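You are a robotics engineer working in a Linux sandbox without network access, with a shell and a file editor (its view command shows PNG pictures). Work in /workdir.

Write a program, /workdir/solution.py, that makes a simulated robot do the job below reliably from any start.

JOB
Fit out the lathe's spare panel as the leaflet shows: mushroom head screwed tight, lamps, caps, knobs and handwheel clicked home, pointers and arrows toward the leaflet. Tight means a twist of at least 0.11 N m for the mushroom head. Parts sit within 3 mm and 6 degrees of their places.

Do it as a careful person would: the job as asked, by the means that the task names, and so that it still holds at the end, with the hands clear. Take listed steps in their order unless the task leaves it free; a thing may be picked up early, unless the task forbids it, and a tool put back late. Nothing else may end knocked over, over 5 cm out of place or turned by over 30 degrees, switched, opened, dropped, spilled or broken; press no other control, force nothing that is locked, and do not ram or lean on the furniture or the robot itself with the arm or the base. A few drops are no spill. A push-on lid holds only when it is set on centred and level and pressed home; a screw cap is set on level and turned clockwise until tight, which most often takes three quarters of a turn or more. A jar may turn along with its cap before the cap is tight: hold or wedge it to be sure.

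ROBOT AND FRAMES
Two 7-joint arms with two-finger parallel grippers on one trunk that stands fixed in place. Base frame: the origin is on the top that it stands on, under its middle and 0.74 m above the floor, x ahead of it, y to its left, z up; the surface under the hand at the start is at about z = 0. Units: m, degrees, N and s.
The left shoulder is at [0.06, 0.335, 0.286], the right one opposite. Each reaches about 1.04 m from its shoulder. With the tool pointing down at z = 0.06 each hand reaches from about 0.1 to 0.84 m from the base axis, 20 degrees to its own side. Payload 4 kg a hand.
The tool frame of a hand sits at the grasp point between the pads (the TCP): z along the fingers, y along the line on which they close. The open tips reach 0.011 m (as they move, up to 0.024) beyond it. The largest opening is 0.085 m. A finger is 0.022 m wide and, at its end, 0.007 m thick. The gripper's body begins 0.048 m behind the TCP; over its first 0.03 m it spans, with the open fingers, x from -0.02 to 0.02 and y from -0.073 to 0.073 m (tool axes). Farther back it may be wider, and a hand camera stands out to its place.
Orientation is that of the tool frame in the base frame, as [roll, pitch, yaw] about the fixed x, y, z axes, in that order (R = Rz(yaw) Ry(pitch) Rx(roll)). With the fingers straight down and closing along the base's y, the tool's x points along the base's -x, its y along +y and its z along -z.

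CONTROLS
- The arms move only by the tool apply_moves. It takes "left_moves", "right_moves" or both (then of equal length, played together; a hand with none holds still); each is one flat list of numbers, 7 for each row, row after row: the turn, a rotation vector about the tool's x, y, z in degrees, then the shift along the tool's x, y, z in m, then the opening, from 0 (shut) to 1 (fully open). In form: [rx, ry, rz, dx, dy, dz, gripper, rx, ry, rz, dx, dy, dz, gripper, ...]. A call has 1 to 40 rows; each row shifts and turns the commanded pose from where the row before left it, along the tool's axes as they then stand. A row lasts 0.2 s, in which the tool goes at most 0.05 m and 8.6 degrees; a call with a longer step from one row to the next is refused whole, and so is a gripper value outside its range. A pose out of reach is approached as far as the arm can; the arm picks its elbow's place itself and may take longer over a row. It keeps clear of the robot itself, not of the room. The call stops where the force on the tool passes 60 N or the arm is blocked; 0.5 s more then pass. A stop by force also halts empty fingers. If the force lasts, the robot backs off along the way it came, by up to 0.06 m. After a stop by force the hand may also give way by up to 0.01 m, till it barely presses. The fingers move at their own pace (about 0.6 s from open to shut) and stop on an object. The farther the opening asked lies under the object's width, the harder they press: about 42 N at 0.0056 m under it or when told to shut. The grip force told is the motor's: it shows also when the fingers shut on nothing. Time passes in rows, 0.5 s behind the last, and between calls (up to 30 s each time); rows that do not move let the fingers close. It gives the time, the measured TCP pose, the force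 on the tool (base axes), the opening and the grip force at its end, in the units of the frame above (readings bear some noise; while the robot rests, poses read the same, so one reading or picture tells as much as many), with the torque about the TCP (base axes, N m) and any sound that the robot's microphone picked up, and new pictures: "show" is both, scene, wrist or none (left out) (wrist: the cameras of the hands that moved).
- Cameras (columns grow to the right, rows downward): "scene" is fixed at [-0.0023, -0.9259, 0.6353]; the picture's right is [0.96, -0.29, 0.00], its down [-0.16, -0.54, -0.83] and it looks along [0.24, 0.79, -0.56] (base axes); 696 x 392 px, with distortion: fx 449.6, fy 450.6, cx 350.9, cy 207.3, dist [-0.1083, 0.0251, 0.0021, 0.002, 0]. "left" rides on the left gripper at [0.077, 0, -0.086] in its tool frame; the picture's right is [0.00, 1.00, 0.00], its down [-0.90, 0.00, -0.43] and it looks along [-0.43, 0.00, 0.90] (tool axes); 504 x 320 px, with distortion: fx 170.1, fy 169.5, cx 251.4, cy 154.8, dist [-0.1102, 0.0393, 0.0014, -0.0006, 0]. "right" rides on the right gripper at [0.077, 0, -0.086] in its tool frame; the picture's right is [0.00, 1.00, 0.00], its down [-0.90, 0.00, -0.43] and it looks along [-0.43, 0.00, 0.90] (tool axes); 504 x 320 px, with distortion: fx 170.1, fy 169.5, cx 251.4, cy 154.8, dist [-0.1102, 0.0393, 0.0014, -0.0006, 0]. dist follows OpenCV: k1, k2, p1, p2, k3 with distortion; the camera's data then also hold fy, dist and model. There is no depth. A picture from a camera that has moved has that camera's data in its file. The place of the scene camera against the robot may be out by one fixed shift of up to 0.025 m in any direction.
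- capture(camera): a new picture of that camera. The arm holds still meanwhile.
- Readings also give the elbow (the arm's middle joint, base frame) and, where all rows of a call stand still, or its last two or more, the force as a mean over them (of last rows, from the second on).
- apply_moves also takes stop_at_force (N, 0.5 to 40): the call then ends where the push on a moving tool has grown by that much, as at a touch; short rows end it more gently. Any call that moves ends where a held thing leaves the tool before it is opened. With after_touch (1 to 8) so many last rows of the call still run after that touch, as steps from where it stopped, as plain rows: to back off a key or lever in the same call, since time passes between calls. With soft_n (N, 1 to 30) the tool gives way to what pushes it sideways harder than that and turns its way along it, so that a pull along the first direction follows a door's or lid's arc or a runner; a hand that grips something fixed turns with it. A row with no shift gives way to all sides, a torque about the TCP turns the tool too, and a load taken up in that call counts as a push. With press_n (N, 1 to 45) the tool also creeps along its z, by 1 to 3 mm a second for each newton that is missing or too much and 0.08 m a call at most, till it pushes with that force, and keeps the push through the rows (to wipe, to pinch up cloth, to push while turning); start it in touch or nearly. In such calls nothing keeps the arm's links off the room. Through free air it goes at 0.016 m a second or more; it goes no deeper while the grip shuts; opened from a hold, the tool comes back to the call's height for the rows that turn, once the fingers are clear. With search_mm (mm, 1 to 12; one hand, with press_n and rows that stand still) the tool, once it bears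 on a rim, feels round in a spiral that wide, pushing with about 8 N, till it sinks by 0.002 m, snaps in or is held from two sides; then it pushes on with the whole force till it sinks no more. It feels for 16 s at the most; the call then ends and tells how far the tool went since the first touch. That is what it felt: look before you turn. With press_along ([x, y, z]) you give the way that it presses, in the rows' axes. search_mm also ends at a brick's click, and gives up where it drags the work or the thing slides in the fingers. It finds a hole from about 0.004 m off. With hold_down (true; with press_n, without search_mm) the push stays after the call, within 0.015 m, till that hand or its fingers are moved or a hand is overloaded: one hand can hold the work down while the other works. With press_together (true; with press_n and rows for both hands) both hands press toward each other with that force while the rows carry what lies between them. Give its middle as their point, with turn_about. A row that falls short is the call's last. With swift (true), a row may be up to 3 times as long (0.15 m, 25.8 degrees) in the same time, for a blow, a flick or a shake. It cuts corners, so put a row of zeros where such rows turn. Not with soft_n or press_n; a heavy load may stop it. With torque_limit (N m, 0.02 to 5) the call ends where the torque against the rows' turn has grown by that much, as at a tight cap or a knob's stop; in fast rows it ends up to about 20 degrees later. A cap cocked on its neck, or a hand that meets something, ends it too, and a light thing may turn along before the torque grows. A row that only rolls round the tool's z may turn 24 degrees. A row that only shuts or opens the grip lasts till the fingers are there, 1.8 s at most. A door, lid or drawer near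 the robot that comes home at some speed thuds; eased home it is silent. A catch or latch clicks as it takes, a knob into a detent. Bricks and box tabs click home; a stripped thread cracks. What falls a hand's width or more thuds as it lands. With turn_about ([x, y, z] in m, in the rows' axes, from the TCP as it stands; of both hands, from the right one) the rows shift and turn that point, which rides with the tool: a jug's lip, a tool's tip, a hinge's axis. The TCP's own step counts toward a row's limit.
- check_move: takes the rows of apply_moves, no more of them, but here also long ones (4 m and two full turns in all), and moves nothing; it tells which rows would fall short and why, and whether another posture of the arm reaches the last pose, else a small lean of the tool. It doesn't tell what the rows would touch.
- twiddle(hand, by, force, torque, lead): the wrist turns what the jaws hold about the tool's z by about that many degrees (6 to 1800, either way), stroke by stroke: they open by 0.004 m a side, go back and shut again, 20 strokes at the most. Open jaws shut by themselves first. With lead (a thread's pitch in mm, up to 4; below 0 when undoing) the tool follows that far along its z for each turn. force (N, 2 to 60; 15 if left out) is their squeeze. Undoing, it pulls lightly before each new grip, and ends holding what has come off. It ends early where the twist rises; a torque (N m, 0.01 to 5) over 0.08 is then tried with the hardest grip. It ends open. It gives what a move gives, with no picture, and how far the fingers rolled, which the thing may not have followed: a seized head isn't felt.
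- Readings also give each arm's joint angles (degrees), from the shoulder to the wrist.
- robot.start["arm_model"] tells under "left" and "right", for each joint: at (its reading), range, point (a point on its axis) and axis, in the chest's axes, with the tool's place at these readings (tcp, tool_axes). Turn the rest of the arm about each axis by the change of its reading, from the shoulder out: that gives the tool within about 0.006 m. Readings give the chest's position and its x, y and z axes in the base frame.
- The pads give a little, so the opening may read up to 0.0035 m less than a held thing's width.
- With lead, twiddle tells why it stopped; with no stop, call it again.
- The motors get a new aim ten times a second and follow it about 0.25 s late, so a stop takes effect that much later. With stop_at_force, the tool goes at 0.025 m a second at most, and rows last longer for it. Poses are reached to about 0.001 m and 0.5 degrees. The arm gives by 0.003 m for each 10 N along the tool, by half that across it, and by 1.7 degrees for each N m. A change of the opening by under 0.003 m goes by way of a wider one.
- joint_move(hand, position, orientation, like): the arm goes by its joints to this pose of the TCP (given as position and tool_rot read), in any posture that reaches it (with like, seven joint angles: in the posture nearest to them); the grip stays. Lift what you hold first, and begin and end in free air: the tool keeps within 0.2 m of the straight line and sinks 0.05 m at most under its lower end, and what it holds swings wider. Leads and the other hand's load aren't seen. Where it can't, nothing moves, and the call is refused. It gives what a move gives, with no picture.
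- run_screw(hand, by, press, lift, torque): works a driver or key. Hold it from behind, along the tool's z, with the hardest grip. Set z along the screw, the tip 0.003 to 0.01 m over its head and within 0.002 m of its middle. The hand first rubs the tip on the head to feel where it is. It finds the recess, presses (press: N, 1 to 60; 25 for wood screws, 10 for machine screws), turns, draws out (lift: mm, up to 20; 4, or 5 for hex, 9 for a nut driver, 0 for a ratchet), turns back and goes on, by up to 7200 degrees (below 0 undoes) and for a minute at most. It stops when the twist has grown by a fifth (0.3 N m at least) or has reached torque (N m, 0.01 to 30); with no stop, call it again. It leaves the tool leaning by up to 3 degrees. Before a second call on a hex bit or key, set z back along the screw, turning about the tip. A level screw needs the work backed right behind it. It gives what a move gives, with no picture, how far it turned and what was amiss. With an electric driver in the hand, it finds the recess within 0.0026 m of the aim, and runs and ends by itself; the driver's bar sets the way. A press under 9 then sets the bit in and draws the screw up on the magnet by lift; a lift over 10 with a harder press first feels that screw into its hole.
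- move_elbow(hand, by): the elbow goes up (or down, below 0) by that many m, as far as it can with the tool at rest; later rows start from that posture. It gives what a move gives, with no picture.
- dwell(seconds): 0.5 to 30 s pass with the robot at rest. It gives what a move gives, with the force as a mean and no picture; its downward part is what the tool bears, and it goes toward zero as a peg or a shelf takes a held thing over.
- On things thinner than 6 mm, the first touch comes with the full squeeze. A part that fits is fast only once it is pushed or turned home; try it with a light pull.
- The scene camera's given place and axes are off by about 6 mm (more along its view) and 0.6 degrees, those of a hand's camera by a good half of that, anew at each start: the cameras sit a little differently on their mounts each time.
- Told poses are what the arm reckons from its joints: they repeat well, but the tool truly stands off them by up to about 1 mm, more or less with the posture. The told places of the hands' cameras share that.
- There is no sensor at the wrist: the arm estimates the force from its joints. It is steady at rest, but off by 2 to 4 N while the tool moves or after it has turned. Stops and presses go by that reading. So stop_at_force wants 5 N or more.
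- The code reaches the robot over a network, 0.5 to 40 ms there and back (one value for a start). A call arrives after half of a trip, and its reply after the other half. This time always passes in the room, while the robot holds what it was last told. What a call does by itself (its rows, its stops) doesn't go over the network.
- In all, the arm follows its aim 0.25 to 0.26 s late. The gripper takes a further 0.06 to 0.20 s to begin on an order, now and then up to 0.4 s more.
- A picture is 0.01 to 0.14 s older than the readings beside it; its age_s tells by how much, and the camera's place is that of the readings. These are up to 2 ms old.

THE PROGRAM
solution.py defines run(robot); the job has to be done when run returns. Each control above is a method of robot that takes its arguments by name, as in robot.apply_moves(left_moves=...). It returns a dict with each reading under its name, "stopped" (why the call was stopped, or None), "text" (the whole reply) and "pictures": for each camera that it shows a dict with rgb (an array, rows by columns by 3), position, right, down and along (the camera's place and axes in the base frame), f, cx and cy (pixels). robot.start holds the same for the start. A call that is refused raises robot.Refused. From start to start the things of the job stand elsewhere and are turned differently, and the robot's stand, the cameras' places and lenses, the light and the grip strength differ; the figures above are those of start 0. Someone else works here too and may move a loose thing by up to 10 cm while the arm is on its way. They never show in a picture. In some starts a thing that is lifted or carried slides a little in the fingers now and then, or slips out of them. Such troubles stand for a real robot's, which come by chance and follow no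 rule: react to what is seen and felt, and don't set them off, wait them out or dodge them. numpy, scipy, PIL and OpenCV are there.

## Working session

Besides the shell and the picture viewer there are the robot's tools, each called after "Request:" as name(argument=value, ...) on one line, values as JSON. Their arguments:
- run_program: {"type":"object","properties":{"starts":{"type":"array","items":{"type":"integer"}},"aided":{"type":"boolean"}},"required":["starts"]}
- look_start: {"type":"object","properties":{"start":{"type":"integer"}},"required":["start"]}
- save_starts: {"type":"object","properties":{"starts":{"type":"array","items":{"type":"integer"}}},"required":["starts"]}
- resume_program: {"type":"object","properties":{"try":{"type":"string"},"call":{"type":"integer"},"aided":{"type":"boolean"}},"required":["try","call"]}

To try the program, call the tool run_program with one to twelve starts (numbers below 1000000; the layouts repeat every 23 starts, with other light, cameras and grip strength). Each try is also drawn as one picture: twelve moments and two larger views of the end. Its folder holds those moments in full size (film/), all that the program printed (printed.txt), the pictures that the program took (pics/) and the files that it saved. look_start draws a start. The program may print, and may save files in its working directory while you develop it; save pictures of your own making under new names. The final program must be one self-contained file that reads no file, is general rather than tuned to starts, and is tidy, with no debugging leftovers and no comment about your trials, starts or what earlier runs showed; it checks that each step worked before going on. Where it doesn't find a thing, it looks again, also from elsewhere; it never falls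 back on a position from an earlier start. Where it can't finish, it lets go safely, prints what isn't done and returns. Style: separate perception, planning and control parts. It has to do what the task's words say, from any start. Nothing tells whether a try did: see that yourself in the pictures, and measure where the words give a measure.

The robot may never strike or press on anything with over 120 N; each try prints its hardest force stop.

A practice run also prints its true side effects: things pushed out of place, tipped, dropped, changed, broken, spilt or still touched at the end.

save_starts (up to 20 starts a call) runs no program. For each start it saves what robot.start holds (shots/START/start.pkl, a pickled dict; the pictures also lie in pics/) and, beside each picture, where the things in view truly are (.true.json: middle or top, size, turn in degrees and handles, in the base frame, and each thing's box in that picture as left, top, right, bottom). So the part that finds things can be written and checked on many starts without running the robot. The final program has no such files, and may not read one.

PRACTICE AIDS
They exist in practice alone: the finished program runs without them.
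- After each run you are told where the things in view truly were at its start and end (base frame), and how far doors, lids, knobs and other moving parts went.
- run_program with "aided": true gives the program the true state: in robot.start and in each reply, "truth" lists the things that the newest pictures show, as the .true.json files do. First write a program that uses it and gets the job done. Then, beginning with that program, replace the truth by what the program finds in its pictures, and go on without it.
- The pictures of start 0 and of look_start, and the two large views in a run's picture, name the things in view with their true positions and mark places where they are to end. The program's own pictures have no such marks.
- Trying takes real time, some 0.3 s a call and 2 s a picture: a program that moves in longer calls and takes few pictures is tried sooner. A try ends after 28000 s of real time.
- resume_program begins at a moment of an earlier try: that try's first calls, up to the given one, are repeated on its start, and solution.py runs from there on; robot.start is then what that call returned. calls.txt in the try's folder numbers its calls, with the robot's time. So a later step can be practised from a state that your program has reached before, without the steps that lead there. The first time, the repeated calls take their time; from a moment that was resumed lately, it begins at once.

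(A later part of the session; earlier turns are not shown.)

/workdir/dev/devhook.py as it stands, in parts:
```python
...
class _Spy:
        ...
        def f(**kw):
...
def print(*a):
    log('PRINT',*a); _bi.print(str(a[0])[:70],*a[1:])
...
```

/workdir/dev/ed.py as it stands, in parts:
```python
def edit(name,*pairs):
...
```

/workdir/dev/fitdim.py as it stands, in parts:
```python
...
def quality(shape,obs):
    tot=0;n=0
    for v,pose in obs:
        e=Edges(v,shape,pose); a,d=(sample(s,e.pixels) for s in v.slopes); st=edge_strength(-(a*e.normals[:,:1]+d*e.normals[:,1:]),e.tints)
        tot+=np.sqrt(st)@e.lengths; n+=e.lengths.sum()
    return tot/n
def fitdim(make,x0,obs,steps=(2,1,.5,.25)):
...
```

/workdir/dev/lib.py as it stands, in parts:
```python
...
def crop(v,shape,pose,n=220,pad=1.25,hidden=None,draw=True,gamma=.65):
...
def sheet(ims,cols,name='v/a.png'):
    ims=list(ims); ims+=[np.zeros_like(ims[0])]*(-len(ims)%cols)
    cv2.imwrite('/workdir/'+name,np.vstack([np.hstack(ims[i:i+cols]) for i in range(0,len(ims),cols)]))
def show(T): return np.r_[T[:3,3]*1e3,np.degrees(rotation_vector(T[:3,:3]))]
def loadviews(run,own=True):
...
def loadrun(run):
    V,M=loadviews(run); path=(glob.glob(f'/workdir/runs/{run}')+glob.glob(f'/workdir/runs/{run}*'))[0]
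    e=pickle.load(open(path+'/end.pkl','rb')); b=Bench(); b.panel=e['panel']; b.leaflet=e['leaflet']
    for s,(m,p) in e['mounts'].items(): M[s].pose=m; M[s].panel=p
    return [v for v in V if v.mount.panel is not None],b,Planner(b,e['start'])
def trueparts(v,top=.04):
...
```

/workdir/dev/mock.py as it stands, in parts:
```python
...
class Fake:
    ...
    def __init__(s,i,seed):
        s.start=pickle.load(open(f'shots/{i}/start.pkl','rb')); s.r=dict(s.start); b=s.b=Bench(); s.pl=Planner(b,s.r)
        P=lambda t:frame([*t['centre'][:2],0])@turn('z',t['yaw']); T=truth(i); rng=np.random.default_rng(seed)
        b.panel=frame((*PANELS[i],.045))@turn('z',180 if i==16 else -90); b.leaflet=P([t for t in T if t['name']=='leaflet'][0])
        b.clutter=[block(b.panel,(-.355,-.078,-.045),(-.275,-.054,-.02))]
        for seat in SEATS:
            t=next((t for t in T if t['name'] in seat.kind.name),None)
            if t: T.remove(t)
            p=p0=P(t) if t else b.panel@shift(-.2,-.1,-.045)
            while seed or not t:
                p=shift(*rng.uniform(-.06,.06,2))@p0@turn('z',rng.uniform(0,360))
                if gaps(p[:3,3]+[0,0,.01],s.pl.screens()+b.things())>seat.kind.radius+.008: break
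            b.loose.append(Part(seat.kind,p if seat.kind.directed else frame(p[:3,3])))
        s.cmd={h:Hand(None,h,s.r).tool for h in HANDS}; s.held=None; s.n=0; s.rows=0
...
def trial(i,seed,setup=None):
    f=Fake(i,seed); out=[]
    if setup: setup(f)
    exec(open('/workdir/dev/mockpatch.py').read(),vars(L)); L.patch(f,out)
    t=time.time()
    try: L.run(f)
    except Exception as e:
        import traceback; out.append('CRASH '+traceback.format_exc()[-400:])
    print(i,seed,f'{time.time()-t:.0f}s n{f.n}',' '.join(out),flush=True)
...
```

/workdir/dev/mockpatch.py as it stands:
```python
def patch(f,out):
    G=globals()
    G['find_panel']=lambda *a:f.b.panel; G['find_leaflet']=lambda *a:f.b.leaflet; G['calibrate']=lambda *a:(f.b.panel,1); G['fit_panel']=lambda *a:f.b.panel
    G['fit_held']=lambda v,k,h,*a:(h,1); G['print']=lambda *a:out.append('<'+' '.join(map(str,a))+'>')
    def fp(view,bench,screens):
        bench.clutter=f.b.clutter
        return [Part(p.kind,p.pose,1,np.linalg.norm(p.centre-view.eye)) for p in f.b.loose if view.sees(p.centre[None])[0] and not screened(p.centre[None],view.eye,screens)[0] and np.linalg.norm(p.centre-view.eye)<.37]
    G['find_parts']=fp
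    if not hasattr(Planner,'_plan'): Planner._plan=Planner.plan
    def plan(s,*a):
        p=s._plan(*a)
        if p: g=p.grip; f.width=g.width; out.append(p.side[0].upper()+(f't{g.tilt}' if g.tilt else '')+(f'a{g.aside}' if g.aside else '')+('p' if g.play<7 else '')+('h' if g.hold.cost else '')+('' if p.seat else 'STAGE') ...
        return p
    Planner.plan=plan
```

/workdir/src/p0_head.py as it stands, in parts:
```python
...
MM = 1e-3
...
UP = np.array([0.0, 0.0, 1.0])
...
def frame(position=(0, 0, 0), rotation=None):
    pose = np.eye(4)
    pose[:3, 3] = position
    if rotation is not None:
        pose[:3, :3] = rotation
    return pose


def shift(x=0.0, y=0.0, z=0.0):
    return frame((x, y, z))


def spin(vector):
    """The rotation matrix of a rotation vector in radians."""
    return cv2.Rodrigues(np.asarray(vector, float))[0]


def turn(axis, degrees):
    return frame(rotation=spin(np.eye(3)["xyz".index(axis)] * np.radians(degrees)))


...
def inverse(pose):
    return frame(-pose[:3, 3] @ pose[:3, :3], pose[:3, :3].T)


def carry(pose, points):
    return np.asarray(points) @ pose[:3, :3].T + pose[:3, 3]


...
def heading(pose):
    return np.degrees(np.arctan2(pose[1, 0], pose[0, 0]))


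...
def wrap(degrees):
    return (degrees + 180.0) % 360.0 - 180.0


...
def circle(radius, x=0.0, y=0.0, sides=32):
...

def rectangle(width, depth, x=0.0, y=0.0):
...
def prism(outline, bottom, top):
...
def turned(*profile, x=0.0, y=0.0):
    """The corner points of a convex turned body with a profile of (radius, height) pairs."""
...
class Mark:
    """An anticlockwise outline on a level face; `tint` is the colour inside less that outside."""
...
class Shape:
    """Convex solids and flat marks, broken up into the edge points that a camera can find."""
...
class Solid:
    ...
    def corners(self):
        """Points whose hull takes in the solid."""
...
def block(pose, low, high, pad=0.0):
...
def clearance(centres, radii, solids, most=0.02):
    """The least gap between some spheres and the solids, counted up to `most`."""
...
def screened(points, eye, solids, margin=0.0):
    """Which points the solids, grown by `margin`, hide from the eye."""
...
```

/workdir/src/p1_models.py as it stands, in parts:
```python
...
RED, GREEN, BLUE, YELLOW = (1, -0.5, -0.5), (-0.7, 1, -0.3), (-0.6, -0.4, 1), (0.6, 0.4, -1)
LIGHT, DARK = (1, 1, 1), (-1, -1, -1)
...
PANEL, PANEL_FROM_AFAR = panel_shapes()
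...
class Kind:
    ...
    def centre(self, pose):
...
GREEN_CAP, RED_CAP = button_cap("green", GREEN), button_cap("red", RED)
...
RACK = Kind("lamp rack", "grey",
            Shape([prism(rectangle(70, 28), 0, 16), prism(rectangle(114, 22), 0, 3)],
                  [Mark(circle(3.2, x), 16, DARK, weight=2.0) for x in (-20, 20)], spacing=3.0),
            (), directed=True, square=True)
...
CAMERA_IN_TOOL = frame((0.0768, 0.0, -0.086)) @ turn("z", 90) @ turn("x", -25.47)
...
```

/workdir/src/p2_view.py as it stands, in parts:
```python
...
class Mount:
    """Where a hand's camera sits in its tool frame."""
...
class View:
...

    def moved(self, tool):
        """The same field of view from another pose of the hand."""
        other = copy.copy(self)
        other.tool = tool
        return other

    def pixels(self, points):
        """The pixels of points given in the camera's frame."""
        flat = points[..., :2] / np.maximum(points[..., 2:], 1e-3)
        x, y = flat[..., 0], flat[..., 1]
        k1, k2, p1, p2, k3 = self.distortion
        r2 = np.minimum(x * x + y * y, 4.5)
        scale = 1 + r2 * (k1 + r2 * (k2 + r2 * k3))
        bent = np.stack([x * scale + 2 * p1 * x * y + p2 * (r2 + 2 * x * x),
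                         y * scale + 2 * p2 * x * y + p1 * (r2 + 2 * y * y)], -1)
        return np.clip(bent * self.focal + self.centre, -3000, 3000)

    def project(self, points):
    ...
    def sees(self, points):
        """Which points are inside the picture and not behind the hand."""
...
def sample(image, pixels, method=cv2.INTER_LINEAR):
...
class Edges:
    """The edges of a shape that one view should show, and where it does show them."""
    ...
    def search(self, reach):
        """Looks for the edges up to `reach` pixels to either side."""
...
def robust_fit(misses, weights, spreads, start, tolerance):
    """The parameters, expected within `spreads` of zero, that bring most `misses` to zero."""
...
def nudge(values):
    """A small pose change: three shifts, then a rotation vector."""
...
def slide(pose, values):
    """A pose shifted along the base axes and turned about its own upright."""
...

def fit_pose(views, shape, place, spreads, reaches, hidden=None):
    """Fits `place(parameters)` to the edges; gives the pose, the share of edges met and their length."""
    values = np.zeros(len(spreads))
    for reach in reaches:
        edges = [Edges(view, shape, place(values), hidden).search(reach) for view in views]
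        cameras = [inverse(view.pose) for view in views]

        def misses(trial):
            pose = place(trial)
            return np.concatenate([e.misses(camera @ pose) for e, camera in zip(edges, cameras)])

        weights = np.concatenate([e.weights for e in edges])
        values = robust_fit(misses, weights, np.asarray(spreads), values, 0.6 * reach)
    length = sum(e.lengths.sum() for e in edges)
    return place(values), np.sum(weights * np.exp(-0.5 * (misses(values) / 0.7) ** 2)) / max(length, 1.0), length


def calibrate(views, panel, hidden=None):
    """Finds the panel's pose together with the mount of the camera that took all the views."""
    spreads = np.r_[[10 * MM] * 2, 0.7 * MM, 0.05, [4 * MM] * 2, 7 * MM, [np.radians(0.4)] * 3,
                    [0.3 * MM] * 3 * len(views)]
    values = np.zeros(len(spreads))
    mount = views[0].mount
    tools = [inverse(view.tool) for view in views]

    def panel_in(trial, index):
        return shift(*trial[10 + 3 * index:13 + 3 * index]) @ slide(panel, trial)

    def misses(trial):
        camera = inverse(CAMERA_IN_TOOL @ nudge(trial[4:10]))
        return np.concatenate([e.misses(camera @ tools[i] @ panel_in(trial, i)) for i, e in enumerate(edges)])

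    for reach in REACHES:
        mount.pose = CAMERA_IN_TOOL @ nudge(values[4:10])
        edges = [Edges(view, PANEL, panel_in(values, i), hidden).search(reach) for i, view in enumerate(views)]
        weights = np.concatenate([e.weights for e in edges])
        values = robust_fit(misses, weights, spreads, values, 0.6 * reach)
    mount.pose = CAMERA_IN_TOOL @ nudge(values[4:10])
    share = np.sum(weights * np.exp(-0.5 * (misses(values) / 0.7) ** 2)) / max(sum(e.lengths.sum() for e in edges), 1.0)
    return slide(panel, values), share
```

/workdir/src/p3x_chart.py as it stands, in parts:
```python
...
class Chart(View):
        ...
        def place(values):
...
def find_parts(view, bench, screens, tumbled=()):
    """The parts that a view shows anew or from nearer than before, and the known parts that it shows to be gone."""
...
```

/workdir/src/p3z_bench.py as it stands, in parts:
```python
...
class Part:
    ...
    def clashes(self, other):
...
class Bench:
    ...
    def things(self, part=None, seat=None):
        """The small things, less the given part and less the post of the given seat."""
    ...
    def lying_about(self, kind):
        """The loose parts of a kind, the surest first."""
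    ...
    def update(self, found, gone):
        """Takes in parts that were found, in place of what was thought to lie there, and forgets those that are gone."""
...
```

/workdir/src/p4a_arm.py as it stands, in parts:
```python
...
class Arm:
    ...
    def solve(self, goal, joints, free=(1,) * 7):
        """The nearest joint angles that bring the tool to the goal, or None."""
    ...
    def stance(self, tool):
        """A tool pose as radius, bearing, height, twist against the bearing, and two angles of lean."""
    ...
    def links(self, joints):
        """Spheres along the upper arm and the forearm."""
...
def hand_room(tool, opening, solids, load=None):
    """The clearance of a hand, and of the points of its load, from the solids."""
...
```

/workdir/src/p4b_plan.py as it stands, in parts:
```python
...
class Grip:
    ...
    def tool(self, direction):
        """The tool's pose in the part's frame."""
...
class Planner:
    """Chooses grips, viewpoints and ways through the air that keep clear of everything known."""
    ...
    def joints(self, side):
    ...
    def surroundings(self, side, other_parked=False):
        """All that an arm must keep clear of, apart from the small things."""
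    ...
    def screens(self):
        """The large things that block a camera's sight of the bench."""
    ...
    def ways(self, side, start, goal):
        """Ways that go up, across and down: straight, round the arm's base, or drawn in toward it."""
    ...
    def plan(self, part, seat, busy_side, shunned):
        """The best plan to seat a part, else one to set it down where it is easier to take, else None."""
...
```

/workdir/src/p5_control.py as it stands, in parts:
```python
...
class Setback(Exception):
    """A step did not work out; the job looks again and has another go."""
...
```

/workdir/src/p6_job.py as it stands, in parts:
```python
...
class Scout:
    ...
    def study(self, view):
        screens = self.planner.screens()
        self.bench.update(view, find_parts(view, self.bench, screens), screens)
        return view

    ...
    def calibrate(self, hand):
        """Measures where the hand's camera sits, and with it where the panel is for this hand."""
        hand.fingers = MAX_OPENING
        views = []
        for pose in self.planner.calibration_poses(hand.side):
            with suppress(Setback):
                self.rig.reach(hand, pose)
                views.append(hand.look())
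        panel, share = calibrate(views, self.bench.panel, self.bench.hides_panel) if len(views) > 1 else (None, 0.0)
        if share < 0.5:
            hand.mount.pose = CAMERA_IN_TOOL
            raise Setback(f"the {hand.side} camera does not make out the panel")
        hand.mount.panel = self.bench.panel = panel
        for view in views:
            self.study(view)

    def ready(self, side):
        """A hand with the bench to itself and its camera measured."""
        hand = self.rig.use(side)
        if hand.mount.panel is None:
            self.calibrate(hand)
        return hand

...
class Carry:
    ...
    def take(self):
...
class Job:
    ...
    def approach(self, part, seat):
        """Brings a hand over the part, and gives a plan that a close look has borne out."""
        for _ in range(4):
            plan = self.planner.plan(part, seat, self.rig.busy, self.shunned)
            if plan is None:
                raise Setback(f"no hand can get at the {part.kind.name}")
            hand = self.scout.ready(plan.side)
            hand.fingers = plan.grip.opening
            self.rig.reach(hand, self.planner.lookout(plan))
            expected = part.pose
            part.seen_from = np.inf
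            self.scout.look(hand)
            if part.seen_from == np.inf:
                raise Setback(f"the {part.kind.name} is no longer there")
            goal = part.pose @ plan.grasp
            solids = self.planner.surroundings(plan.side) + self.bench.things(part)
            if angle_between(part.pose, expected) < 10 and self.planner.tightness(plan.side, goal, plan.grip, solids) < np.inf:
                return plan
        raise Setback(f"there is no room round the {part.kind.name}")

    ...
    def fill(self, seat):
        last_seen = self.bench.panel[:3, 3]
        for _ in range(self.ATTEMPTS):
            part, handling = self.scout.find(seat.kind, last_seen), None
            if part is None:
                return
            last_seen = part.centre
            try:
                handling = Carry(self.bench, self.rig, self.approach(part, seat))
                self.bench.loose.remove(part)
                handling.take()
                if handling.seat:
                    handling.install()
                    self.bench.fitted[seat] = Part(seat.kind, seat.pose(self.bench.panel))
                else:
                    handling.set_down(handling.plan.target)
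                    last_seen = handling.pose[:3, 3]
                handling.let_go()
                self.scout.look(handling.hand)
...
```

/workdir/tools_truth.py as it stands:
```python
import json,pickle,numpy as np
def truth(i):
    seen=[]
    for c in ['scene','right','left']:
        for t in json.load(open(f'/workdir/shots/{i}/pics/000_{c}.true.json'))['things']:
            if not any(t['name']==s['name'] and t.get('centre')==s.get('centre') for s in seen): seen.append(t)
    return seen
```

```bash
cd /workdir && python3 - <<'E'
from dev.ed import edit
edit('p2',('def calibrate(views',None,'''def fit_mount(views, panel, hidden):
    """Fits the mount of the camera that took the views together with the panel; also gives the share of edges met."""
    spreads = np.r_[[10 * MM] * 2, 0.7 * MM, 0.05, [4 * MM] * 2, 7 * MM, [np.radians(0.4)] * 3,
                    [0.3 * MM] * 3 * len(views)]
    values = np.zeros(len(spreads))
    mount = Mount()
    views = [view.moved(view.tool, mount) for view in views]
    tools = [inverse(view.tool) for view in views]

    def panel_in(trial, index):
        return shift(*trial[10 + 3 * index:13 + 3 * index]) @ slide(panel, trial)

    def misses(trial):
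        camera = inverse(CAMERA_IN_TOOL @ nudge(trial[4:10]))
        return np.concatenate([e.misses(camera @ tools[i] @ panel_in(trial, i)) for i, e in enumerate(edges)])

    for reach in (16, 12, 10, 8, 6, 4, 3, 2, 1.5):
        edges = [Edges(view, PANEL, panel_in(values, i), hidden).search(reach) for i, view in enumerate(views)]
        weights = np.concatenate([e.weights for e in edges])
        values = robust_fit(misses, weights, spreads, values, 0.6 * reach)
        mount.pose, mount.panel = CAMERA_IN_TOOL @ nudge(values[4:10]), slide(panel, values)
    return mount, share_met(edges, misses(values))


def calibrate(views, panel, hidden):
    """The camera's mount with the panel's pose, from several first guesses if need be; None if nothing fits."""
    best, most = None, 0.55
    for x, y in itertools.product((0, -0.012, 0.012), repeat=2):
        mount, share = fit_mount(views, shift(x, y) @ panel, hidden)
        if share > most:
            best, most = mount, share
        if most > 0.75:
            break
    return best
'''),('''    length = sum(e.lengths.sum() for e in edges)
    return place''','\n\ndef fit_mount','''    return place(values), share_met(edges, misses(values)), sum(e.lengths.sum() for e in edges)
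'''),('def fit_pose(','''def share_met(edges, misses):
    weights = np.concatenate([e.weights for e in edges])
    return np.sum(weights * np.exp(-0.5 * (misses / 0.7) ** 2)) / max(sum(e.lengths.sum() for e in edges), 1.0)


def fit_pose('''),('''    def moved(self, tool):''','''    def pixels''','''    def moved(self, tool, mount=None):
        """The same picture as if taken from another pose of the hand, or with another mount."""
        other = copy.copy(self)
        other.tool, other.mount = tool, mount or self.mount
        return other

'''))
edit('p6',('''        panel, share = calibrate''','''    def ready''','''        mount = calibrate(views, self.bench.panel, self.bench.hides_panel) if len(views) > 1 else None
        if mount is None:
            raise Setback(f"the {hand.side} camera does not make out the panel")
        hand.mount, self.bench.panel = mount, mount.panel
        for view in views:
            self.study(view.moved(view.tool, mount))

'''),('''        screens = self.planner.screens()
        self.bench.update(view, find_parts(view, self.bench, screens), screens)
''','''        self.bench.update(*find_parts(view, self.bench, self.planner.screens()))
'''),('''            if part.seen_from == np.inf:
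                raise Setback(f"the {part.kind.name} is no longer there")
''','''            near = [other for other in self.bench.lying_about(part.kind) if other.clashes(part) and other is not part]
            if not near:
                raise Setback(f"the {part.kind.name} is no longer there")
            part = plan.part = near[0]
'''),('''                self.bench.loose.remove(part)
                handling.take()''','''                self.bench.loose.remove(handling.plan.part)
                handling.take()'''))
edit('mockpatch',("lambda *a:(f.b.panel,1)","lambda *a:Mount(panel=f.b.panel)"),("    def fp(","    G['find_parts']",'''    def fp(view,bench,screens,*a):
        vis=lambda p:view.sees(p.centre[None])[0] and not screened(p.centre[None],view.eye,screens)[0] and np.linalg.norm(p.centre-view.eye)<.34
        return [Part(p.kind,p.pose,2,np.linalg.norm(p.centre-view.eye)) for p in f.b.loose if vis(p)],[p for p in bench.loose if vis(p)]
'''),("    Planner.plan=plan\n",'''    Planner.plan=plan
    if not hasattr(Planner,'_routes'): Planner._routes=Planner.routes
    def routes(s,side,start,goal,opening,load=None):
        n=0
        for w in s._routes(side,start,goal,opening,load): n+=1; yield w
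        if not n and os.environ.get('WHY'):
            import builtins
            arm,large=s.arms[side],s.surroundings(side); solids=large+s.bench.things()
            builtins.print('NOWAY',side,arm.stance(start),arm.stance(goal),np.degrees(s.joints(side)).round(),[round(hand_room(e,opening,solids,load),4) for e in(start,goal)])
            needed=min(.012,*(hand_room(e,opening,solids,load)-MM for e in(start,goal))); res=[]
            for way in s.ways(side,start,goal):
                q=s.joints(side)
                for k,p in enumerate(way):
                    q0,q=q,arm.solve(p,q)
                    if q is None: res.append(f'{k}/{len(way)}ik{np.degrees(q0).round()}'); break
                    if hand_room(p,opening,solids,load)<needed: res.append(f'{k}/{len(way)}h{np.argmin([hand_room(p,opening,[x],load) for x in solids])}'); break
                    if clearance(*arm.links(q),large)<.01: res.append(f'{k}/{len(way)}l{np.argmin([clearance(*arm.links(q),[x]) for x in large])}'); break
            builtins.print('   ',*res[::3][:5])
    Planner.routes=routes
'''))
edit('mock.py',("b.clutter=[block(b.panel,(-.355,-.078,-.045),(-.275,-.054,-.02))]","b.loose=[Part(RACK,b.panel@shift(-.2905,-.064,-.045))]"))
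E
WHY=1 OMP_NUM_THREADS=1 timeout 500 python3 -m dev.mock 0 1 6 9 2>&1 | sed 's/  */ /g' | cut -c1-260 | awk '!s[$0]++' | head -30
```

```text
NOWAY right [ 0.42 -60. 0.34 -0. 0. -0. ] [ 0.67 81.54 0.09 -101.54 0.34 -0.07] [-59. 16. 1. 82. -0. 82. 0.] [0.02, np.float64(0.0115)]
 42/54h13 35/47h13 42/49h13 18/42ik[-40. -5. -20. 144. -13. 41. -16.] 25/54h8
NOWAY right [ 0.42 -60. 0.34 -0. 0. -0. ] [ 0.67 81.54 0.09 -101.54 0.34 -0.07] [-60. 16. 0. 82. -0. 82. 0.] [0.02, np.float64(0.0115)]
 42/54h13 35/47h13 42/49h13 17/41ik[-41. -5. -21. 144. -13. 41. -16.] 25/54h8
NOWAY right [ 0.56 84.69 0.09 -84.69 0.17 0.02] [ 0.49 67.29 0.14 2.7 -0.01 0.17] [ 69. 49. -19. 76. 5. 58. -85.] [np.float64(0.008), np.float64(0.02)]
 0/12h12 0/18h12 0/15h12 0/18h12 0/27h12
NOWAY right [ 0.67 81.54 0.09 -101.54 0.34 -0.07] [ 0.49 67.3 0.14 2.7 -0.02 0.35] [ 65. 60. -18. 53. -4. 66. -92.] [np.float64(0.0115), np.float64(0.02)]
 0/16h12 0/21h12 0/18h12 0/22h12 0/30h12
NOWAY left [ 0.42 60. 0.34 0. -0. -0. ] [ 0.77 -78.77 0.08 -12.23 -0.07 -0.34] [-43. 16. 24. 83. -6. 83. 7.] [0.02, np.float64(0.02)]
 45/58h13 37/50h13 20/54h7 16/43ik[-17. -5. -0. 144. -1. 35. 1.] 25/58h8
NOWAY left [ 0.42 60. 0.34 0. -0. -0. ] [ 0.77 -78.77 0.08 -12.23 -0.07 -0.34] [-60. 16. 0. 82. 0. 82. 0.] [0.02, np.float64(0.02)]
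 45/58h13 37/50h13 20/54h7 15/42ik[-42. -4. -23. 143. -5. 36. 5.] 25/58h8
1 0 47s n231 Lt-10 R L Rt-20a-4 <START lamp: no clear way for the right hand> Rt-10 <START lamp: no clear way for the right hand> Rt-20a-4 <START lamp: no clear way for the right hand> R R L L R L L R Lt20 <handwheel: no clear way for the left hand> Lt20 <hand
NOWAY left [ 0.42 60. 0.34 0. -0. -0. ] [ 0.7 -81.2 0.08 86.2 -0.17 0.01] [-60. 16. 0. 82. 0. 82. 0.] [0.02, np.float64(0.0051)]
 43/55h13 35/47h13 42/50h13 35/42h12 28/56h7
NOWAY left [ 0.55 -80. 0.17 90. -0. -0. ] [ 0.7 -81.2 0.08 86.2 -0.17 0.01] [ 65. 41. -27. 76. 19. 66. -104.] [np.float64(0.02), np.float64(0.0051)]
 1/9h12 8/16h12 6/16h12 7/19h13 1/9h12
NOWAY left [ 0.55 -80. 0.2 90. -0. -0. ] [ 0.7 -81.2 0.08 86.2 -0.17 0.01] [ 80. 37. 0. 74. 0. 69. -90.] [np.float64(0.02), np.float64(0.0051)]
 1/10h12 7/16h12 5/15h12 6/18h13 2/10h12
NOWAY left [ 0.55 -80. 0.17 90. -0. 0. ] [ 0.7 -81.2 0.08 86.2 -0.17 0.01] [ 80. 38. -0. 77. 0. 64. -90.] [np.float64(0.02), np.float64(0.0051)]
 1/9h12 8/16h12 5/15h12 7/19h13 1/9h12
NOWAY left [ 0.54 -60.18 0.14 60.18 0. 0. ] [ 0.59 -78.24 0.08 -91.76 -0.17 0.01] [ 44. 43. -28. 80. 21. 62. -76.] [0.02, np.float64(0.0092)]
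 21/27h12 23/28h12 22/28h12 26/33h13 35/41h12
NOWAY left [ 0.54 -60.18 0.2 60.18 -0. -0. ] [ 0.59 -78.24 0.08 -91.76 -0.17 0.01] [ 60. 36. 0. 76. 0. 68. -60.] [0.02, np.float64(0.0092)]
 22/29h12 24/30h12 24/31h13 33/39h12 22/29h12
NOWAY left [ 0.55 -80. 0.17 90. 0. 0. ] [ 0.59 -78.24 0.08 -91.76 -0.17 0.01] [ 81. 38. 2. 77. -1. 64. -89.] [np.float64(0.02), np.float64(0.0092)]
 4/28h12 23/29h12 24/31h13 34/40h12 4/28h12
NOWAY left [ 0.55 -80. 0.2 90. -0. -0. ] [ 0.59 -78.24 0.08 -91.76 -0.17 0.01] [ 80. 37. 0. 74. 0. 69. -90.] [np.float64(0.02), np.float64(0.0092)]
 4/29h12 24/30h12 24/31h13 33/39h12 13/29h12
NOWAY left [ 0.55 -80. 0.17 90. -0. 0. ] [ 0.59 -78.24 0.08 -91.76 -0.17 0.01] [ 80. 38. -0. 77. 0. 64. -90.] [np.float64(0.02), np.float64(0.0092)]
```

```bash
cd /workdir && cat > dev/t12.py <<'E'
from dev.lib import *
for run in sys.argv[1:]:
  for path in sorted(glob.glob('runs/'+run+'*')):
    V,M=loadviews(os.path.basename(path)); last=None
    for v in V:
        h=[t for t in v.truth or [] if np.linalg.norm(t['centre']-v.tool[:3,3])<.04 and abs(min(t['size'][:2])-v.opening)<.004 or np.linalg.norm(t['centre']-v.tool[:3,3])<.035 and 'knob' in t['name'] and v.opening<.014]
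        if not h: last=None; continue
        t=h[0]; cur=(t['name'],carry(inverse(v.tool),t['centre'])*1e3,wrap(t['yaw']-heading(v.tool)),t['tilt'])
        if last and last[0]==cur[0] and (np.linalg.norm(cur[1]-last[1])>1.8 or abs(wrap(cur[2]-last[2]))>2 or cur[3]>1): print(path[5:],v.index,cur[0],cur[1]-last[1],round(wrap(cur[2]-last[2]),1),cur[3])
        last=cur
E
python3 -m dev.t12 011 012; grep -h -B1 'left the tool' runs/01[12]*/log.txt | sed -E 's/ +/ /g; s/; the commanded.*//' | cut -c1-190; grep -h PRINT runs/01[12]*/log.txt | cut -c1-100 | sort | uniq -c
```

```text
011_start0 70 feed knob [-0.85  1.87 -0.19] 0.1 1
011_start1 47 mode knob [-0.15  0.6   4.3 ] 0.2 1
012_start1 63 mode knob [0.18 0.56 4.11] -1.2 1
012_start10 33 pilot lamp [-0.05  0.37  1.3 ] 3.4 0
012_start6 20 scale ring [0.18 0.13 0.01] -0.8 2
012_start7 19 scale ring [ 0.37  0.29 -0.3 ] 0.0 3
012_start7 71 handwheel [-0.12  0.66  1.38] -0.4 2
012_start7 72 handwheel [ 0.23  0.6  -0.27] -0.6 2
#261 523.2 apply r n8 [ 386. -545.8 93.5] [-180.0, 0.1, -10.7] F [1.23, 0.14, 0.9] Mz -0.1 w 0.0 [-42, 30, -11, 114, 9, 37, 14] 
#263 524.0 apply r n33 [ 386. -545.8 94.4] [-180.0, 0.0, -10.7] F [0.4, 0.2, 0.5] Mz 0.02 w 0.0 [-42, 29, -11, 114, 9, 37, 14] STOP stopped in row 1 (right hand): the held thing left the too
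PRINT MODE knob: stopped in row 1 (right hand): the held thing left the tool
--
 fit_panel (0.0s) [0. 0. 0. 0. 0. 0.]
#195 429.6 apply r n8 [ 427.7 -101.1 88.7] [179.9, -0.1, 30.0] F [0.63, 0.11, -0.39] Mz -0.01 w 0.0 [16, 36, -23, 106, 20, 42, -20] STOP stopped in row 8 (right hand): the held thing left th
PRINT START cap: stopped in row 8 (right hand): the held thing left the tool
--
 fit_panel (0.0s) [0. 0. 0. 0. 0. 0.]
#330 675.9 apply l n8 [ 263.9 -368.1 82.3] [179.8, -10.0, -80.4] F [1.03, 1.6, -1.16] Mz -0.09 w 0.0 [68, 64, -16, 44, 14, 64, 1] STOP stopped in row 8 (left hand): the held thing left the t
PRINT handwheel: stopped in row 8 (left hand): the held thing left the tool
--
#351 781.1 apply r n8 [ -10.3 -453.3 82.6] [-179.8, 29.7, -80.0] F [1.18, -0.21, 0.46] Mz 0.05 w 47.6 [-86, 29, 18, 138, 4, 42, 20] 
#353 784.9 apply r n19 [ 232.3 -261.6 140.5] [-179.6, 30.7, -41.7] F [-0.64, -0.51, 1.27] Mz 0.03 w 0.0 [-23, 21, -19, 131, -15, 54, -27] STOP stopped in row 17 (right hand): the held thing 
PRINT handwheel: stopped in row 17 (right hand): the held thing left the tool
      4 PRINT FEED knob: no clear way for the left hand
      8 PRINT HOLD lamp: no clear way for the right hand
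      8 PRINT HOLD lamp: the pilot lamp is no longer there
      4 PRINT JOG key cap: no clear way for the left hand
      8 PRINT MODE knob: no clear way for the left hand
      1 PRINT MODE knob: stopped in row 1 (right hand): the held thing left the tool; the commanded pose is 
      1 PRINT Not done: ['FEED knob']
      1 PRINT Not done: ['HOLD lamp', 'HOLD cap']
      1 PRINT Not done: ['JOG key cap', 'MODE knob']
      1 PRINT Not done: ['RESET key cap', 'handwheel']
      1 PRINT Not done: ['START lamp', 'HOLD lamp', 'START cap', 'HOLD cap', 'handwheel']
      1 PRINT Not done: ['handwheel']
      1 PRINT Not done: ['mushroom head', 'MODE knob']
      1 PRINT Not done: ['scale ring', 'mushroom head', 'handwheel']
      1 PRINT Not done: []
      5 PRINT RESET key cap: no clear way for the left hand
      1 PRINT START cap: no clear way for the left hand
      1 PRINT START cap: no clear way for the right hand
      1 PRINT START cap: stopped in row 8 (right hand): the held thing left the tool; the commanded pose is 
     10 PRINT START lamp: no clear way for the right hand
     16 PRINT handwheel: no clear way for the left hand
      1 PRINT handwheel: stopped in row 17 (right hand): the held thing left the tool; the commanded pose is
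      1 PRINT handwheel: stopped in row 8 (left hand): the held thing left the tool; the commanded pose is n
      4 PRINT mushroom head: no clear way for the right hand
      4 PRINT mushroom head: the fingers met something beside the mushroom head
      1 PRINT mushroom head: the mushroom head is no longer there
      4 PRINT scale ring: no clear way for the left hand
      2 PRINT stop collar: the stop collar is no longer there
```

```bash
cd /workdir && cat > dev/held.py <<'E'
from dev.lib import *
def carries(runs):
    out=[]
    for run in runs:
        try: V,b,pl=loadrun(run)
        except Exception: continue
        cur=None
        for v in V:
            h=[t for t in v.truth or [] if np.linalg.norm(t['centre']-v.tool[:3,3])<.04 and (abs(min(t['size'][:2])-v.opening)<.004 or 'knob' in t['name'] and abs(v.opening-.012)<.003)]
            if not h: cur=None; prev=v; continue
            t=h[0]; kind=NAMES.get(t['name'])
            if kind is None:
                rgb=sample(v.rgb,v.project(np.array([t['centre']])))[0]; kind=GREEN_CAP if rgb[1]>rgb[0] else RED_CAP
            pose=frame(t['centre'])@turn('z',t['yaw']*kind.directed)@shift(z=-kind.height/2)
            if cur is None: cur=dict(run=run,kind=kind,hover=prev,views=[],bench=b,pl=pl); out.append(cur); pose[2,3]=0
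            v.true=inverse(v.tool)@pose; v.tilt=t['tilt']; cur['views'].append(v)
    return out
RUNS=('011_start0','011_start1','012_start1','012_start2','012_start4','012_start6','012_start9','012_start10')
if __name__=='__main__':
    import collections
    C=carries(RUNS); S=collections.defaultdict(list); ims={}
    for c in C:
        k=c['kind']
        for i,v in enumerate(c['views']):
            mid=frame(k.centre(v.true))
            def place(x): return v.tool@shift(*x[:3])@mid@frame(rotation=spin([0,x[3],0]))@inverse(mid)@v.true@frame(rotation=spin(UP*x[4]))
            r=[]
            for sp in([2*MM,.5*MM,1e-6,1e-6,.05 if k.directed else 1e-6],[2*MM,.5*MM,2*MM,.02,.05 if k.directed else 1e-6]):
                p,share,_=fit_pose([v],k.shape,place,sp,(4,3,2,1.5)); h=inverse(v.tool)@p; d=(k.centre(h)-k.centre(v.true))*1e3
                r+=[d[0],d[2],show(h@inverse(v.true))[4],show(inverse(v.true)@h)[5]]
            S[k.name,i>0].append(r+[share])
            if i<2 and len(ims.setdefault(k.name,[]))<4 and c['run'] in('012_start2','012_start10','012_start6'): ims[k.name].append(crop(v,k.shape,v.tool@v.true,n=190,pad=1.2))
    for k,x in sorted(S.items()):
        x=np.array(x); print(f'{k[0][:11]:11}',int(k[1]),len(x),*[f'{n} {x[:,j].mean():.1f}±{x[:,j].std():.1f}' for n,j in(('x',0),('yaw',3),('| x',4),('z',5),('tilt',6),('yaw',7))],x[:,8].min().round(2))
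    sheet([im for k in ims.values() for im in k+[k[0]*0]*(4-len(k))],8)
E
OMP_NUM_THREADS=1 python3 -m dev.held
```

```text
feed knob   0 7 x -0.5±0.2 yaw -1.1±1.7 | x -0.8±0.7 z 0.7±1.4 tilt -0.3±1.3 yaw -1.6±2.6 0.55
feed knob   1 9 x -0.0±0.6 yaw -0.6±0.9 | x -0.2±0.6 z 0.3±0.9 tilt -0.1±1.1 yaw -0.6±1.1 0.58
green butto 0 10 x 0.8±1.0 yaw -0.0±0.0 | x -1.7±0.9 z 2.8±0.9 tilt -0.3±0.3 yaw 0.0±0.0 0.56
green butto 1 9 x 0.9±0.8 yaw 0.0±0.0 | x -1.9±0.8 z 3.2±0.9 tilt -0.7±0.2 yaw 0.0±0.0 0.55
handwheel   0 6 x 0.0±0.3 yaw 0.6±4.1 | x -1.2±0.9 z 2.0±1.3 tilt -0.8±1.1 yaw -0.2±3.0 0.52
handwheel   1 7 x 0.3±0.6 yaw 1.0±1.3 | x -0.9±0.8 z 1.7±0.8 tilt 0.2±0.6 yaw 0.4±1.6 0.51
jog key cap 0 7 x -0.3±0.5 yaw 0.2±0.2 | x -1.0±0.8 z 1.0±1.3 tilt 0.5±0.9 yaw 0.1±0.3 0.8
jog key cap 1 7 x 0.3±0.5 yaw 0.4±0.5 | x 0.6±1.1 z -0.3±1.2 tilt 0.8±1.7 yaw 0.5±0.4 0.71
mode knob   0 7 x -0.4±0.3 yaw -0.0±0.6 | x -1.3±0.9 z 1.8±1.3 tilt -0.4±1.0 yaw -0.1±0.6 0.73
mode knob   1 9 x -0.1±0.5 yaw 0.3±0.9 | x -0.9±0.7 z 1.7±1.5 tilt -1.3±1.5 yaw 0.2±0.5 0.61
mushroom he 0 6 x 0.4±0.4 yaw -0.0±0.0 | x -0.0±0.4 z 0.6±0.4 tilt 0.2±0.4 yaw 0.0±0.0 0.64
mushroom he 1 8 x 0.7±0.3 yaw -0.0±0.0 | x -0.3±0.5 z 1.4±0.3 tilt 0.2±0.3 yaw 0.0±0.0 0.56
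pilot lamp  0 15 x 0.1±0.8 yaw 0.0±0.0 | x -1.0±1.3 z 1.4±1.3 tilt -0.2±0.9 yaw 0.0±0.0 0.2
pilot lamp  1 16 x 0.0±0.6 yaw -0.0±0.0 | x -0.4±1.5 z 0.7±2.0 tilt 0.4±0.8 yaw 0.0±0.0 0.4
red button  0 6 x 0.4±0.8 yaw 0.0±0.0 | x -1.7±0.7 z 2.7±0.8 tilt -0.5±0.2 yaw -0.0±0.0 0.54
red button  1 7 x 1.0±0.6 yaw 0.0±0.0 | x -1.5±1.2 z 2.6±1.2 tilt -0.6±0.3 yaw 0.0±0.0 0.64
reset key c 0 7 x -0.4±0.2 yaw 0.1±0.6 | x -0.8±1.1 z 0.6±1.2 tilt 0.4±0.4 yaw 0.1±0.5 0.62
reset key c 1 8 x -0.2±0.3 yaw -0.2±0.5 | x 0.4±0.8 z -0.7±1.0 tilt 0.6±0.4 yaw -0.3±0.6 0.66
scale ring  0 7 x 0.0±0.5 yaw 0.0±0.0 | x 0.0±0.7 z -0.9±0.5 tilt -3.4±0.4 yaw 0.0±0.0 0.44
scale ring  1 8 x 0.0±0.4 yaw 0.0±0.0 | x 0.1±0.4 z -1.1±0.5 tilt -3.0±0.9 yaw -0.0±0.0 0.59
stop collar 0 8 x 0.0±0.4 yaw 0.0±0.0 | x -0.6±0.4 z 1.0±0.6 tilt -1.5±0.5 yaw 0.0±0.0 0.7
stop collar 1 8 x 0.2±0.5 yaw 0.0±0.0 | x -0.0±0.6 z 0.5±0.4 tilt -1.5±0.5 yaw -0.0±0.0 0.81
```

View /workdir/v/a.png

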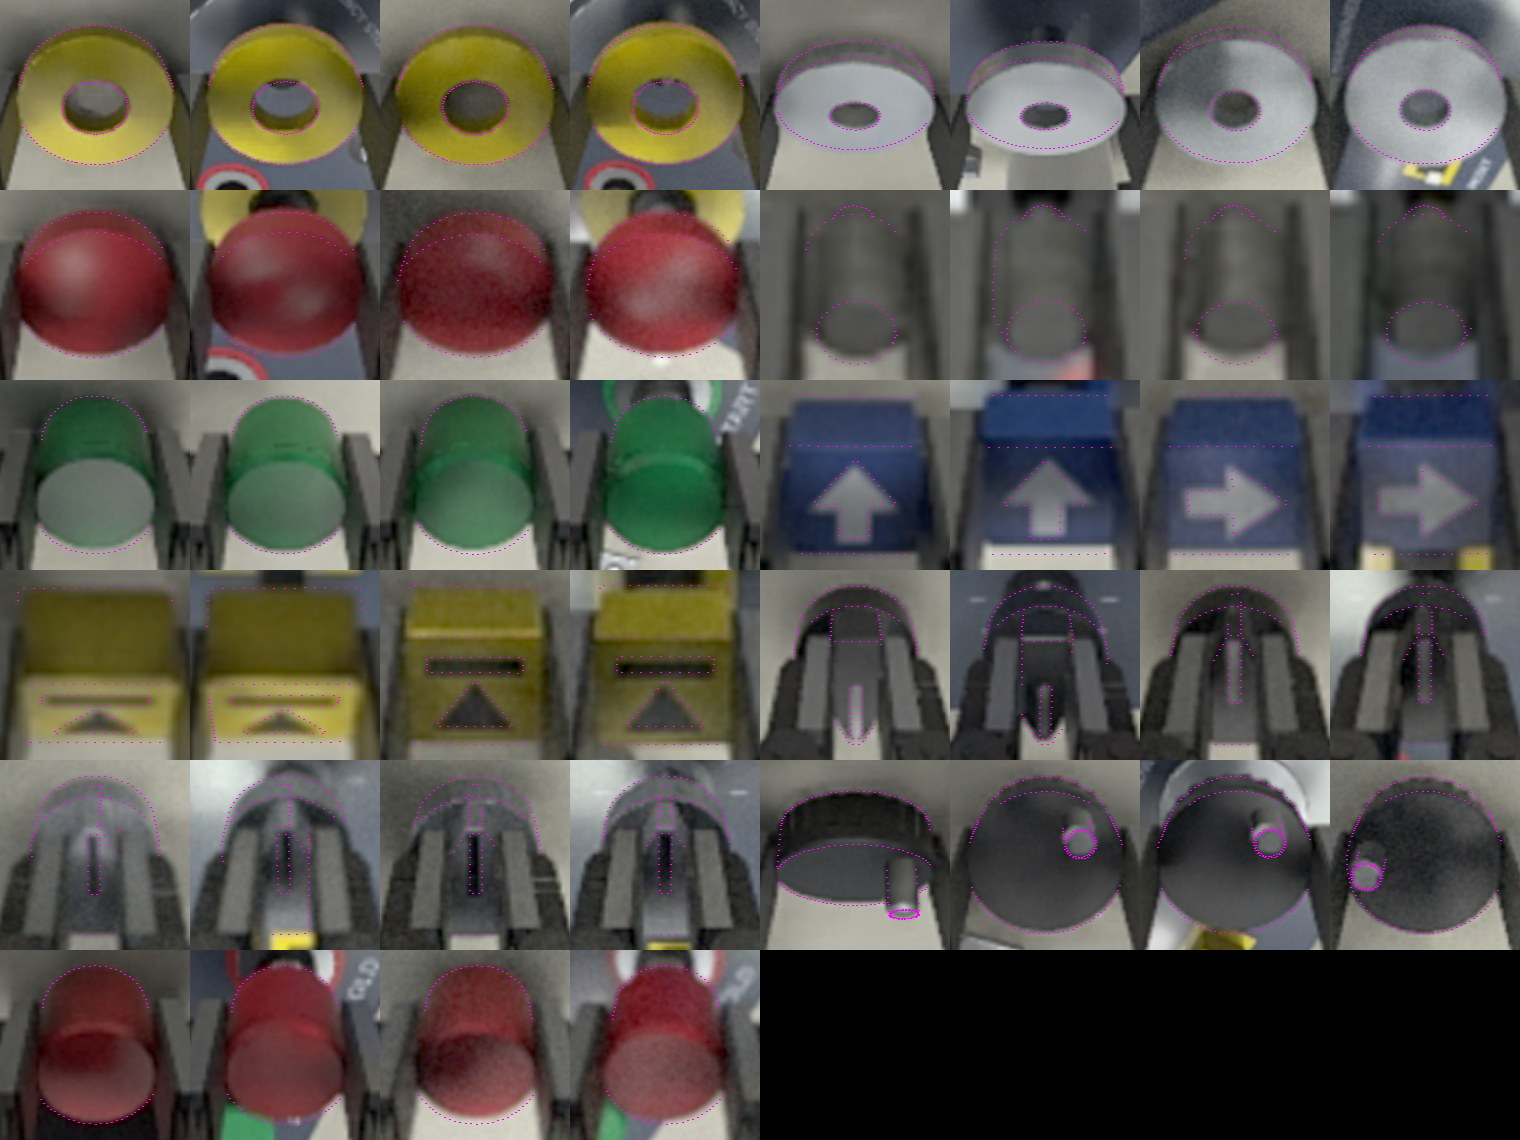

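```bash
cd /workdir && cat > dev/t9.py <<'E'
from dev.fitdim import *
from dev.held import carries
import collections
O=collections.defaultdict(list); H=collections.defaultdict(list)
for c in carries(RUNS):
    for v in c['views']: H[c['kind'].name].append((v,v.tool@v.true))
for run in RUNS:
    V,b,pl=loadrun(run)
    for v in V:
        for p in trueparts(v):
            q=carry(p.pose,p.kind.shape.corners[::4]); d=np.linalg.norm(v.eye-p.centre)
            if .15<d<.23 and v.sees(q).all() and not screened(q,v.eye,pl.screens()).any(): O[p.kind.name].append((v,p.pose))
def thin(o,n=14): return o[::max(1,len(o)//n)]
def knobs(x,t,l): return Shape([turned((x[0],0),(x[0],x[1])),prism(np.array([[-x[2],-x[3]],[x[2],-x[3]],[x[2],x[4]],[x[5],x[6]],[-x[5],x[6]],[-x[2],x[4]]]),5,x[7])],[Mark(rectangle(x[8],x[9],0,x[10]),x[7],l,weight=2.)],t)
J=(
 ('red button cap',lambda x:Shape([turned((x[0],0),(x[0],x[1]),(x[2],x[3]))],tint=RED),[15,27,14,29]),
 ('green button cap',lambda x:Shape([turned((x[0],0),(x[0],x[1]),(x[2],x[3]))],tint=GREEN),[15,27,14,29]),
 ('scale ring',lambda x:Shape([turned((x[0],0),(x[0],x[1]),(x[2],x[3]))],[Mark(circle(x[2]),x[3],weight=2.)]),[28.8,8,9,10]),
 ('stop collar',lambda x:Shape([turned((x[0],0),(x[0],x[1]),(x[2],x[3]))],[Mark(circle(x[2]),x[3],weight=2.)],YELLOW),[28,8,11.5,10]),
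 ('handwheel',lambda x:Shape([turned((x[0],0),(x[0],x[1])),turned((x[2],5),(x[2],x[3]),x=x[4],y=x[5])],[Mark(circle(x[6],x[4],x[5]),x[3],LIGHT,weight=4.)],DARK),[23.4,16.3,4,30,16,0,3.6]),
 ('feed knob',lambda x:knobs(x,(0,0,0),DARK),[17,12,6,15,8,1.5,17,26,2.8,17,6.5]),
 ('mode knob',lambda x:knobs(x,DARK,LIGHT),[17,12,6,15,8,1.5,17,26,2.8,17,6.5]),
 ('mushroom head',lambda x:Shape([turned((9,10),(x[0],x[1]),(x[0],x[2]),(14,x[3]),(6,27.8)),turned((9,0),(9,15))],tint=RED),[20,13,23,26]))
for name,make,x0 in J[int(sys.argv[1])::2]:
    o=thin(O[name])+H[name]; x,q=fitdim(make,x0,o,(1,.5,.25)); print(name,len(o),x,round(q,2),round(quality(make(x0),o),2),flush=True)
E
export OMP_NUM_THREADS=1; python3 -m dev.t9 0 & python3 -m dev.t9 1; wait
```

```text
red button cap 39 [14.75 27.5  13.5  28.5 ] 4.28 4.14
green button cap 40 [14.75 27.25 13.25 28.5 ] 3.77 3.63
scale ring 22 [28.3 10.   9.  10. ] 5.72 5.41
stop collar 21 [27.75  9.5  11.75  9.5 ] 4.85 4.69
feed knob 32 [17.   12.75  6.   15.5  -1.5   2.   16.   25.75  2.8  16.5   6.25] 4.01 3.87
mushroom head 30 [20.   12.75 22.5  27.25] 4.92 4.68Traceback (most recent call last):
  File "<frozen runpy>", line 203, in _run_module_as_main
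  File "<frozen runpy>", line 88, in _run_code
  File "/workdir/dev/t9.py", line 25, in <module>
    o=thin(O[name])+H[name]; x,q=fitdim(make,x0,o,(1,.5,.25)); print(name,len(o),x,round(q,2),round(quality(make(x0),o),2),flush=True)
                                 ~~~~~~^^^^^^^^^^^^^^^^^^^^^^
  File "/workdir/dev/fitdim.py", line 16, in fitdim
    y=x.copy(); y[i]+=s; q=quality(make(y),obs)
                                   ~~~~^^^
  File "/workdir/dev/t9.py", line 20, in <lambda>
    ('handwheel',lambda x:Shape([turned((x[0],0),(x[0],x[1])),turned((x[2],5),(x[2],x[3]),x=x[4],y=x[5])],[Mark(circle(x[6],x[4],x[5]),x[3],LIGHT,weight=4.)],DARK),[23.4,16.3,4,30,16,0,3.6]),
                          ~~~~~^^^^^^^^^^^^^^^^^^^^^^^^^^^^^^^^^^^^^^^^^^^^^^^^^^^^^^^^^^^^^^^^^^^^^^^^^^^^^^^^^^^^^^^^^^^^^^^^^^^^^^^^^^^^^^^^^^^^^^^^^^^^^^^^^^^^
  File "/workdir/src/p0_head.py", line 165, in __init__
    hulls = [ConvexHull(solid) for solid in self.solids]
             ~~~~~~~~~~^^^^^^^
  File "scipy/spatial/_qhull.pyx", line 2492, in scipy.spatial._qhull.ConvexHull.__init__
  File "scipy/spatial/_qhull.pyx", line 356, in scipy.spatial._qhull._Qhull.__init__
scipy.spatial._qhull.QhullError: QH6013 qhull input error: input is less than 3-dimensional since all points have the same x coordinate 0.015

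While executing:  | qhull i Qt
Options selected for Qhull 2020.2.r 2020/08/31:
  run-id 1705888155  incidence  Qtriangulate  _pre-merge  _zero-centrum
  _max-width 0.023  Error-roundoff 3.5e-17  _one-merge 2.5e-16
  _near-inside 1.2e-15  Visible-distance 7e-17  U-max-coplanar 7e-17
  Width-outside 1.4e-16  _wide-facet 4.2e-16  _maxoutside 2.8e-16
```

```bash
cd /workdir && python3 - <<'E'
from dev.ed import edit
edit('t9',("turned((x[2],5),(x[2],x[3]),x=x[4],y=x[5])","turned((x[6],5),(x[6],x[3]),x=x[4],y=x[5])"),("J[int(sys.argv[1])::2]","J[4:7:2]"),("[23.4,16.3,4,30,16,0,3.6]","[23.4,16.3,4,30,15.5,0,3.75]"))
E
cat >> dev/t9.py <<'E'
    ims=globals().get('ims',[])+[crop(v,make(x),p,n=250,pad=1.1,draw=d) for v,p in [thin(O[name])[1],thin(O[name])[5],H[name][3]] for d in(0,1)]
sheet(ims,6)
E
python3 -m dev.t9
```

```text
handwheel 24 [23.65 15.8   4.   28.25 15.5   0.5   4.  ] 4.31 4.06
mode knob 28 [16.75 13.    6.5  15.    6.5   2.5  16.   25.5   3.05 17.    6.5 ] 5.0 4.85
```

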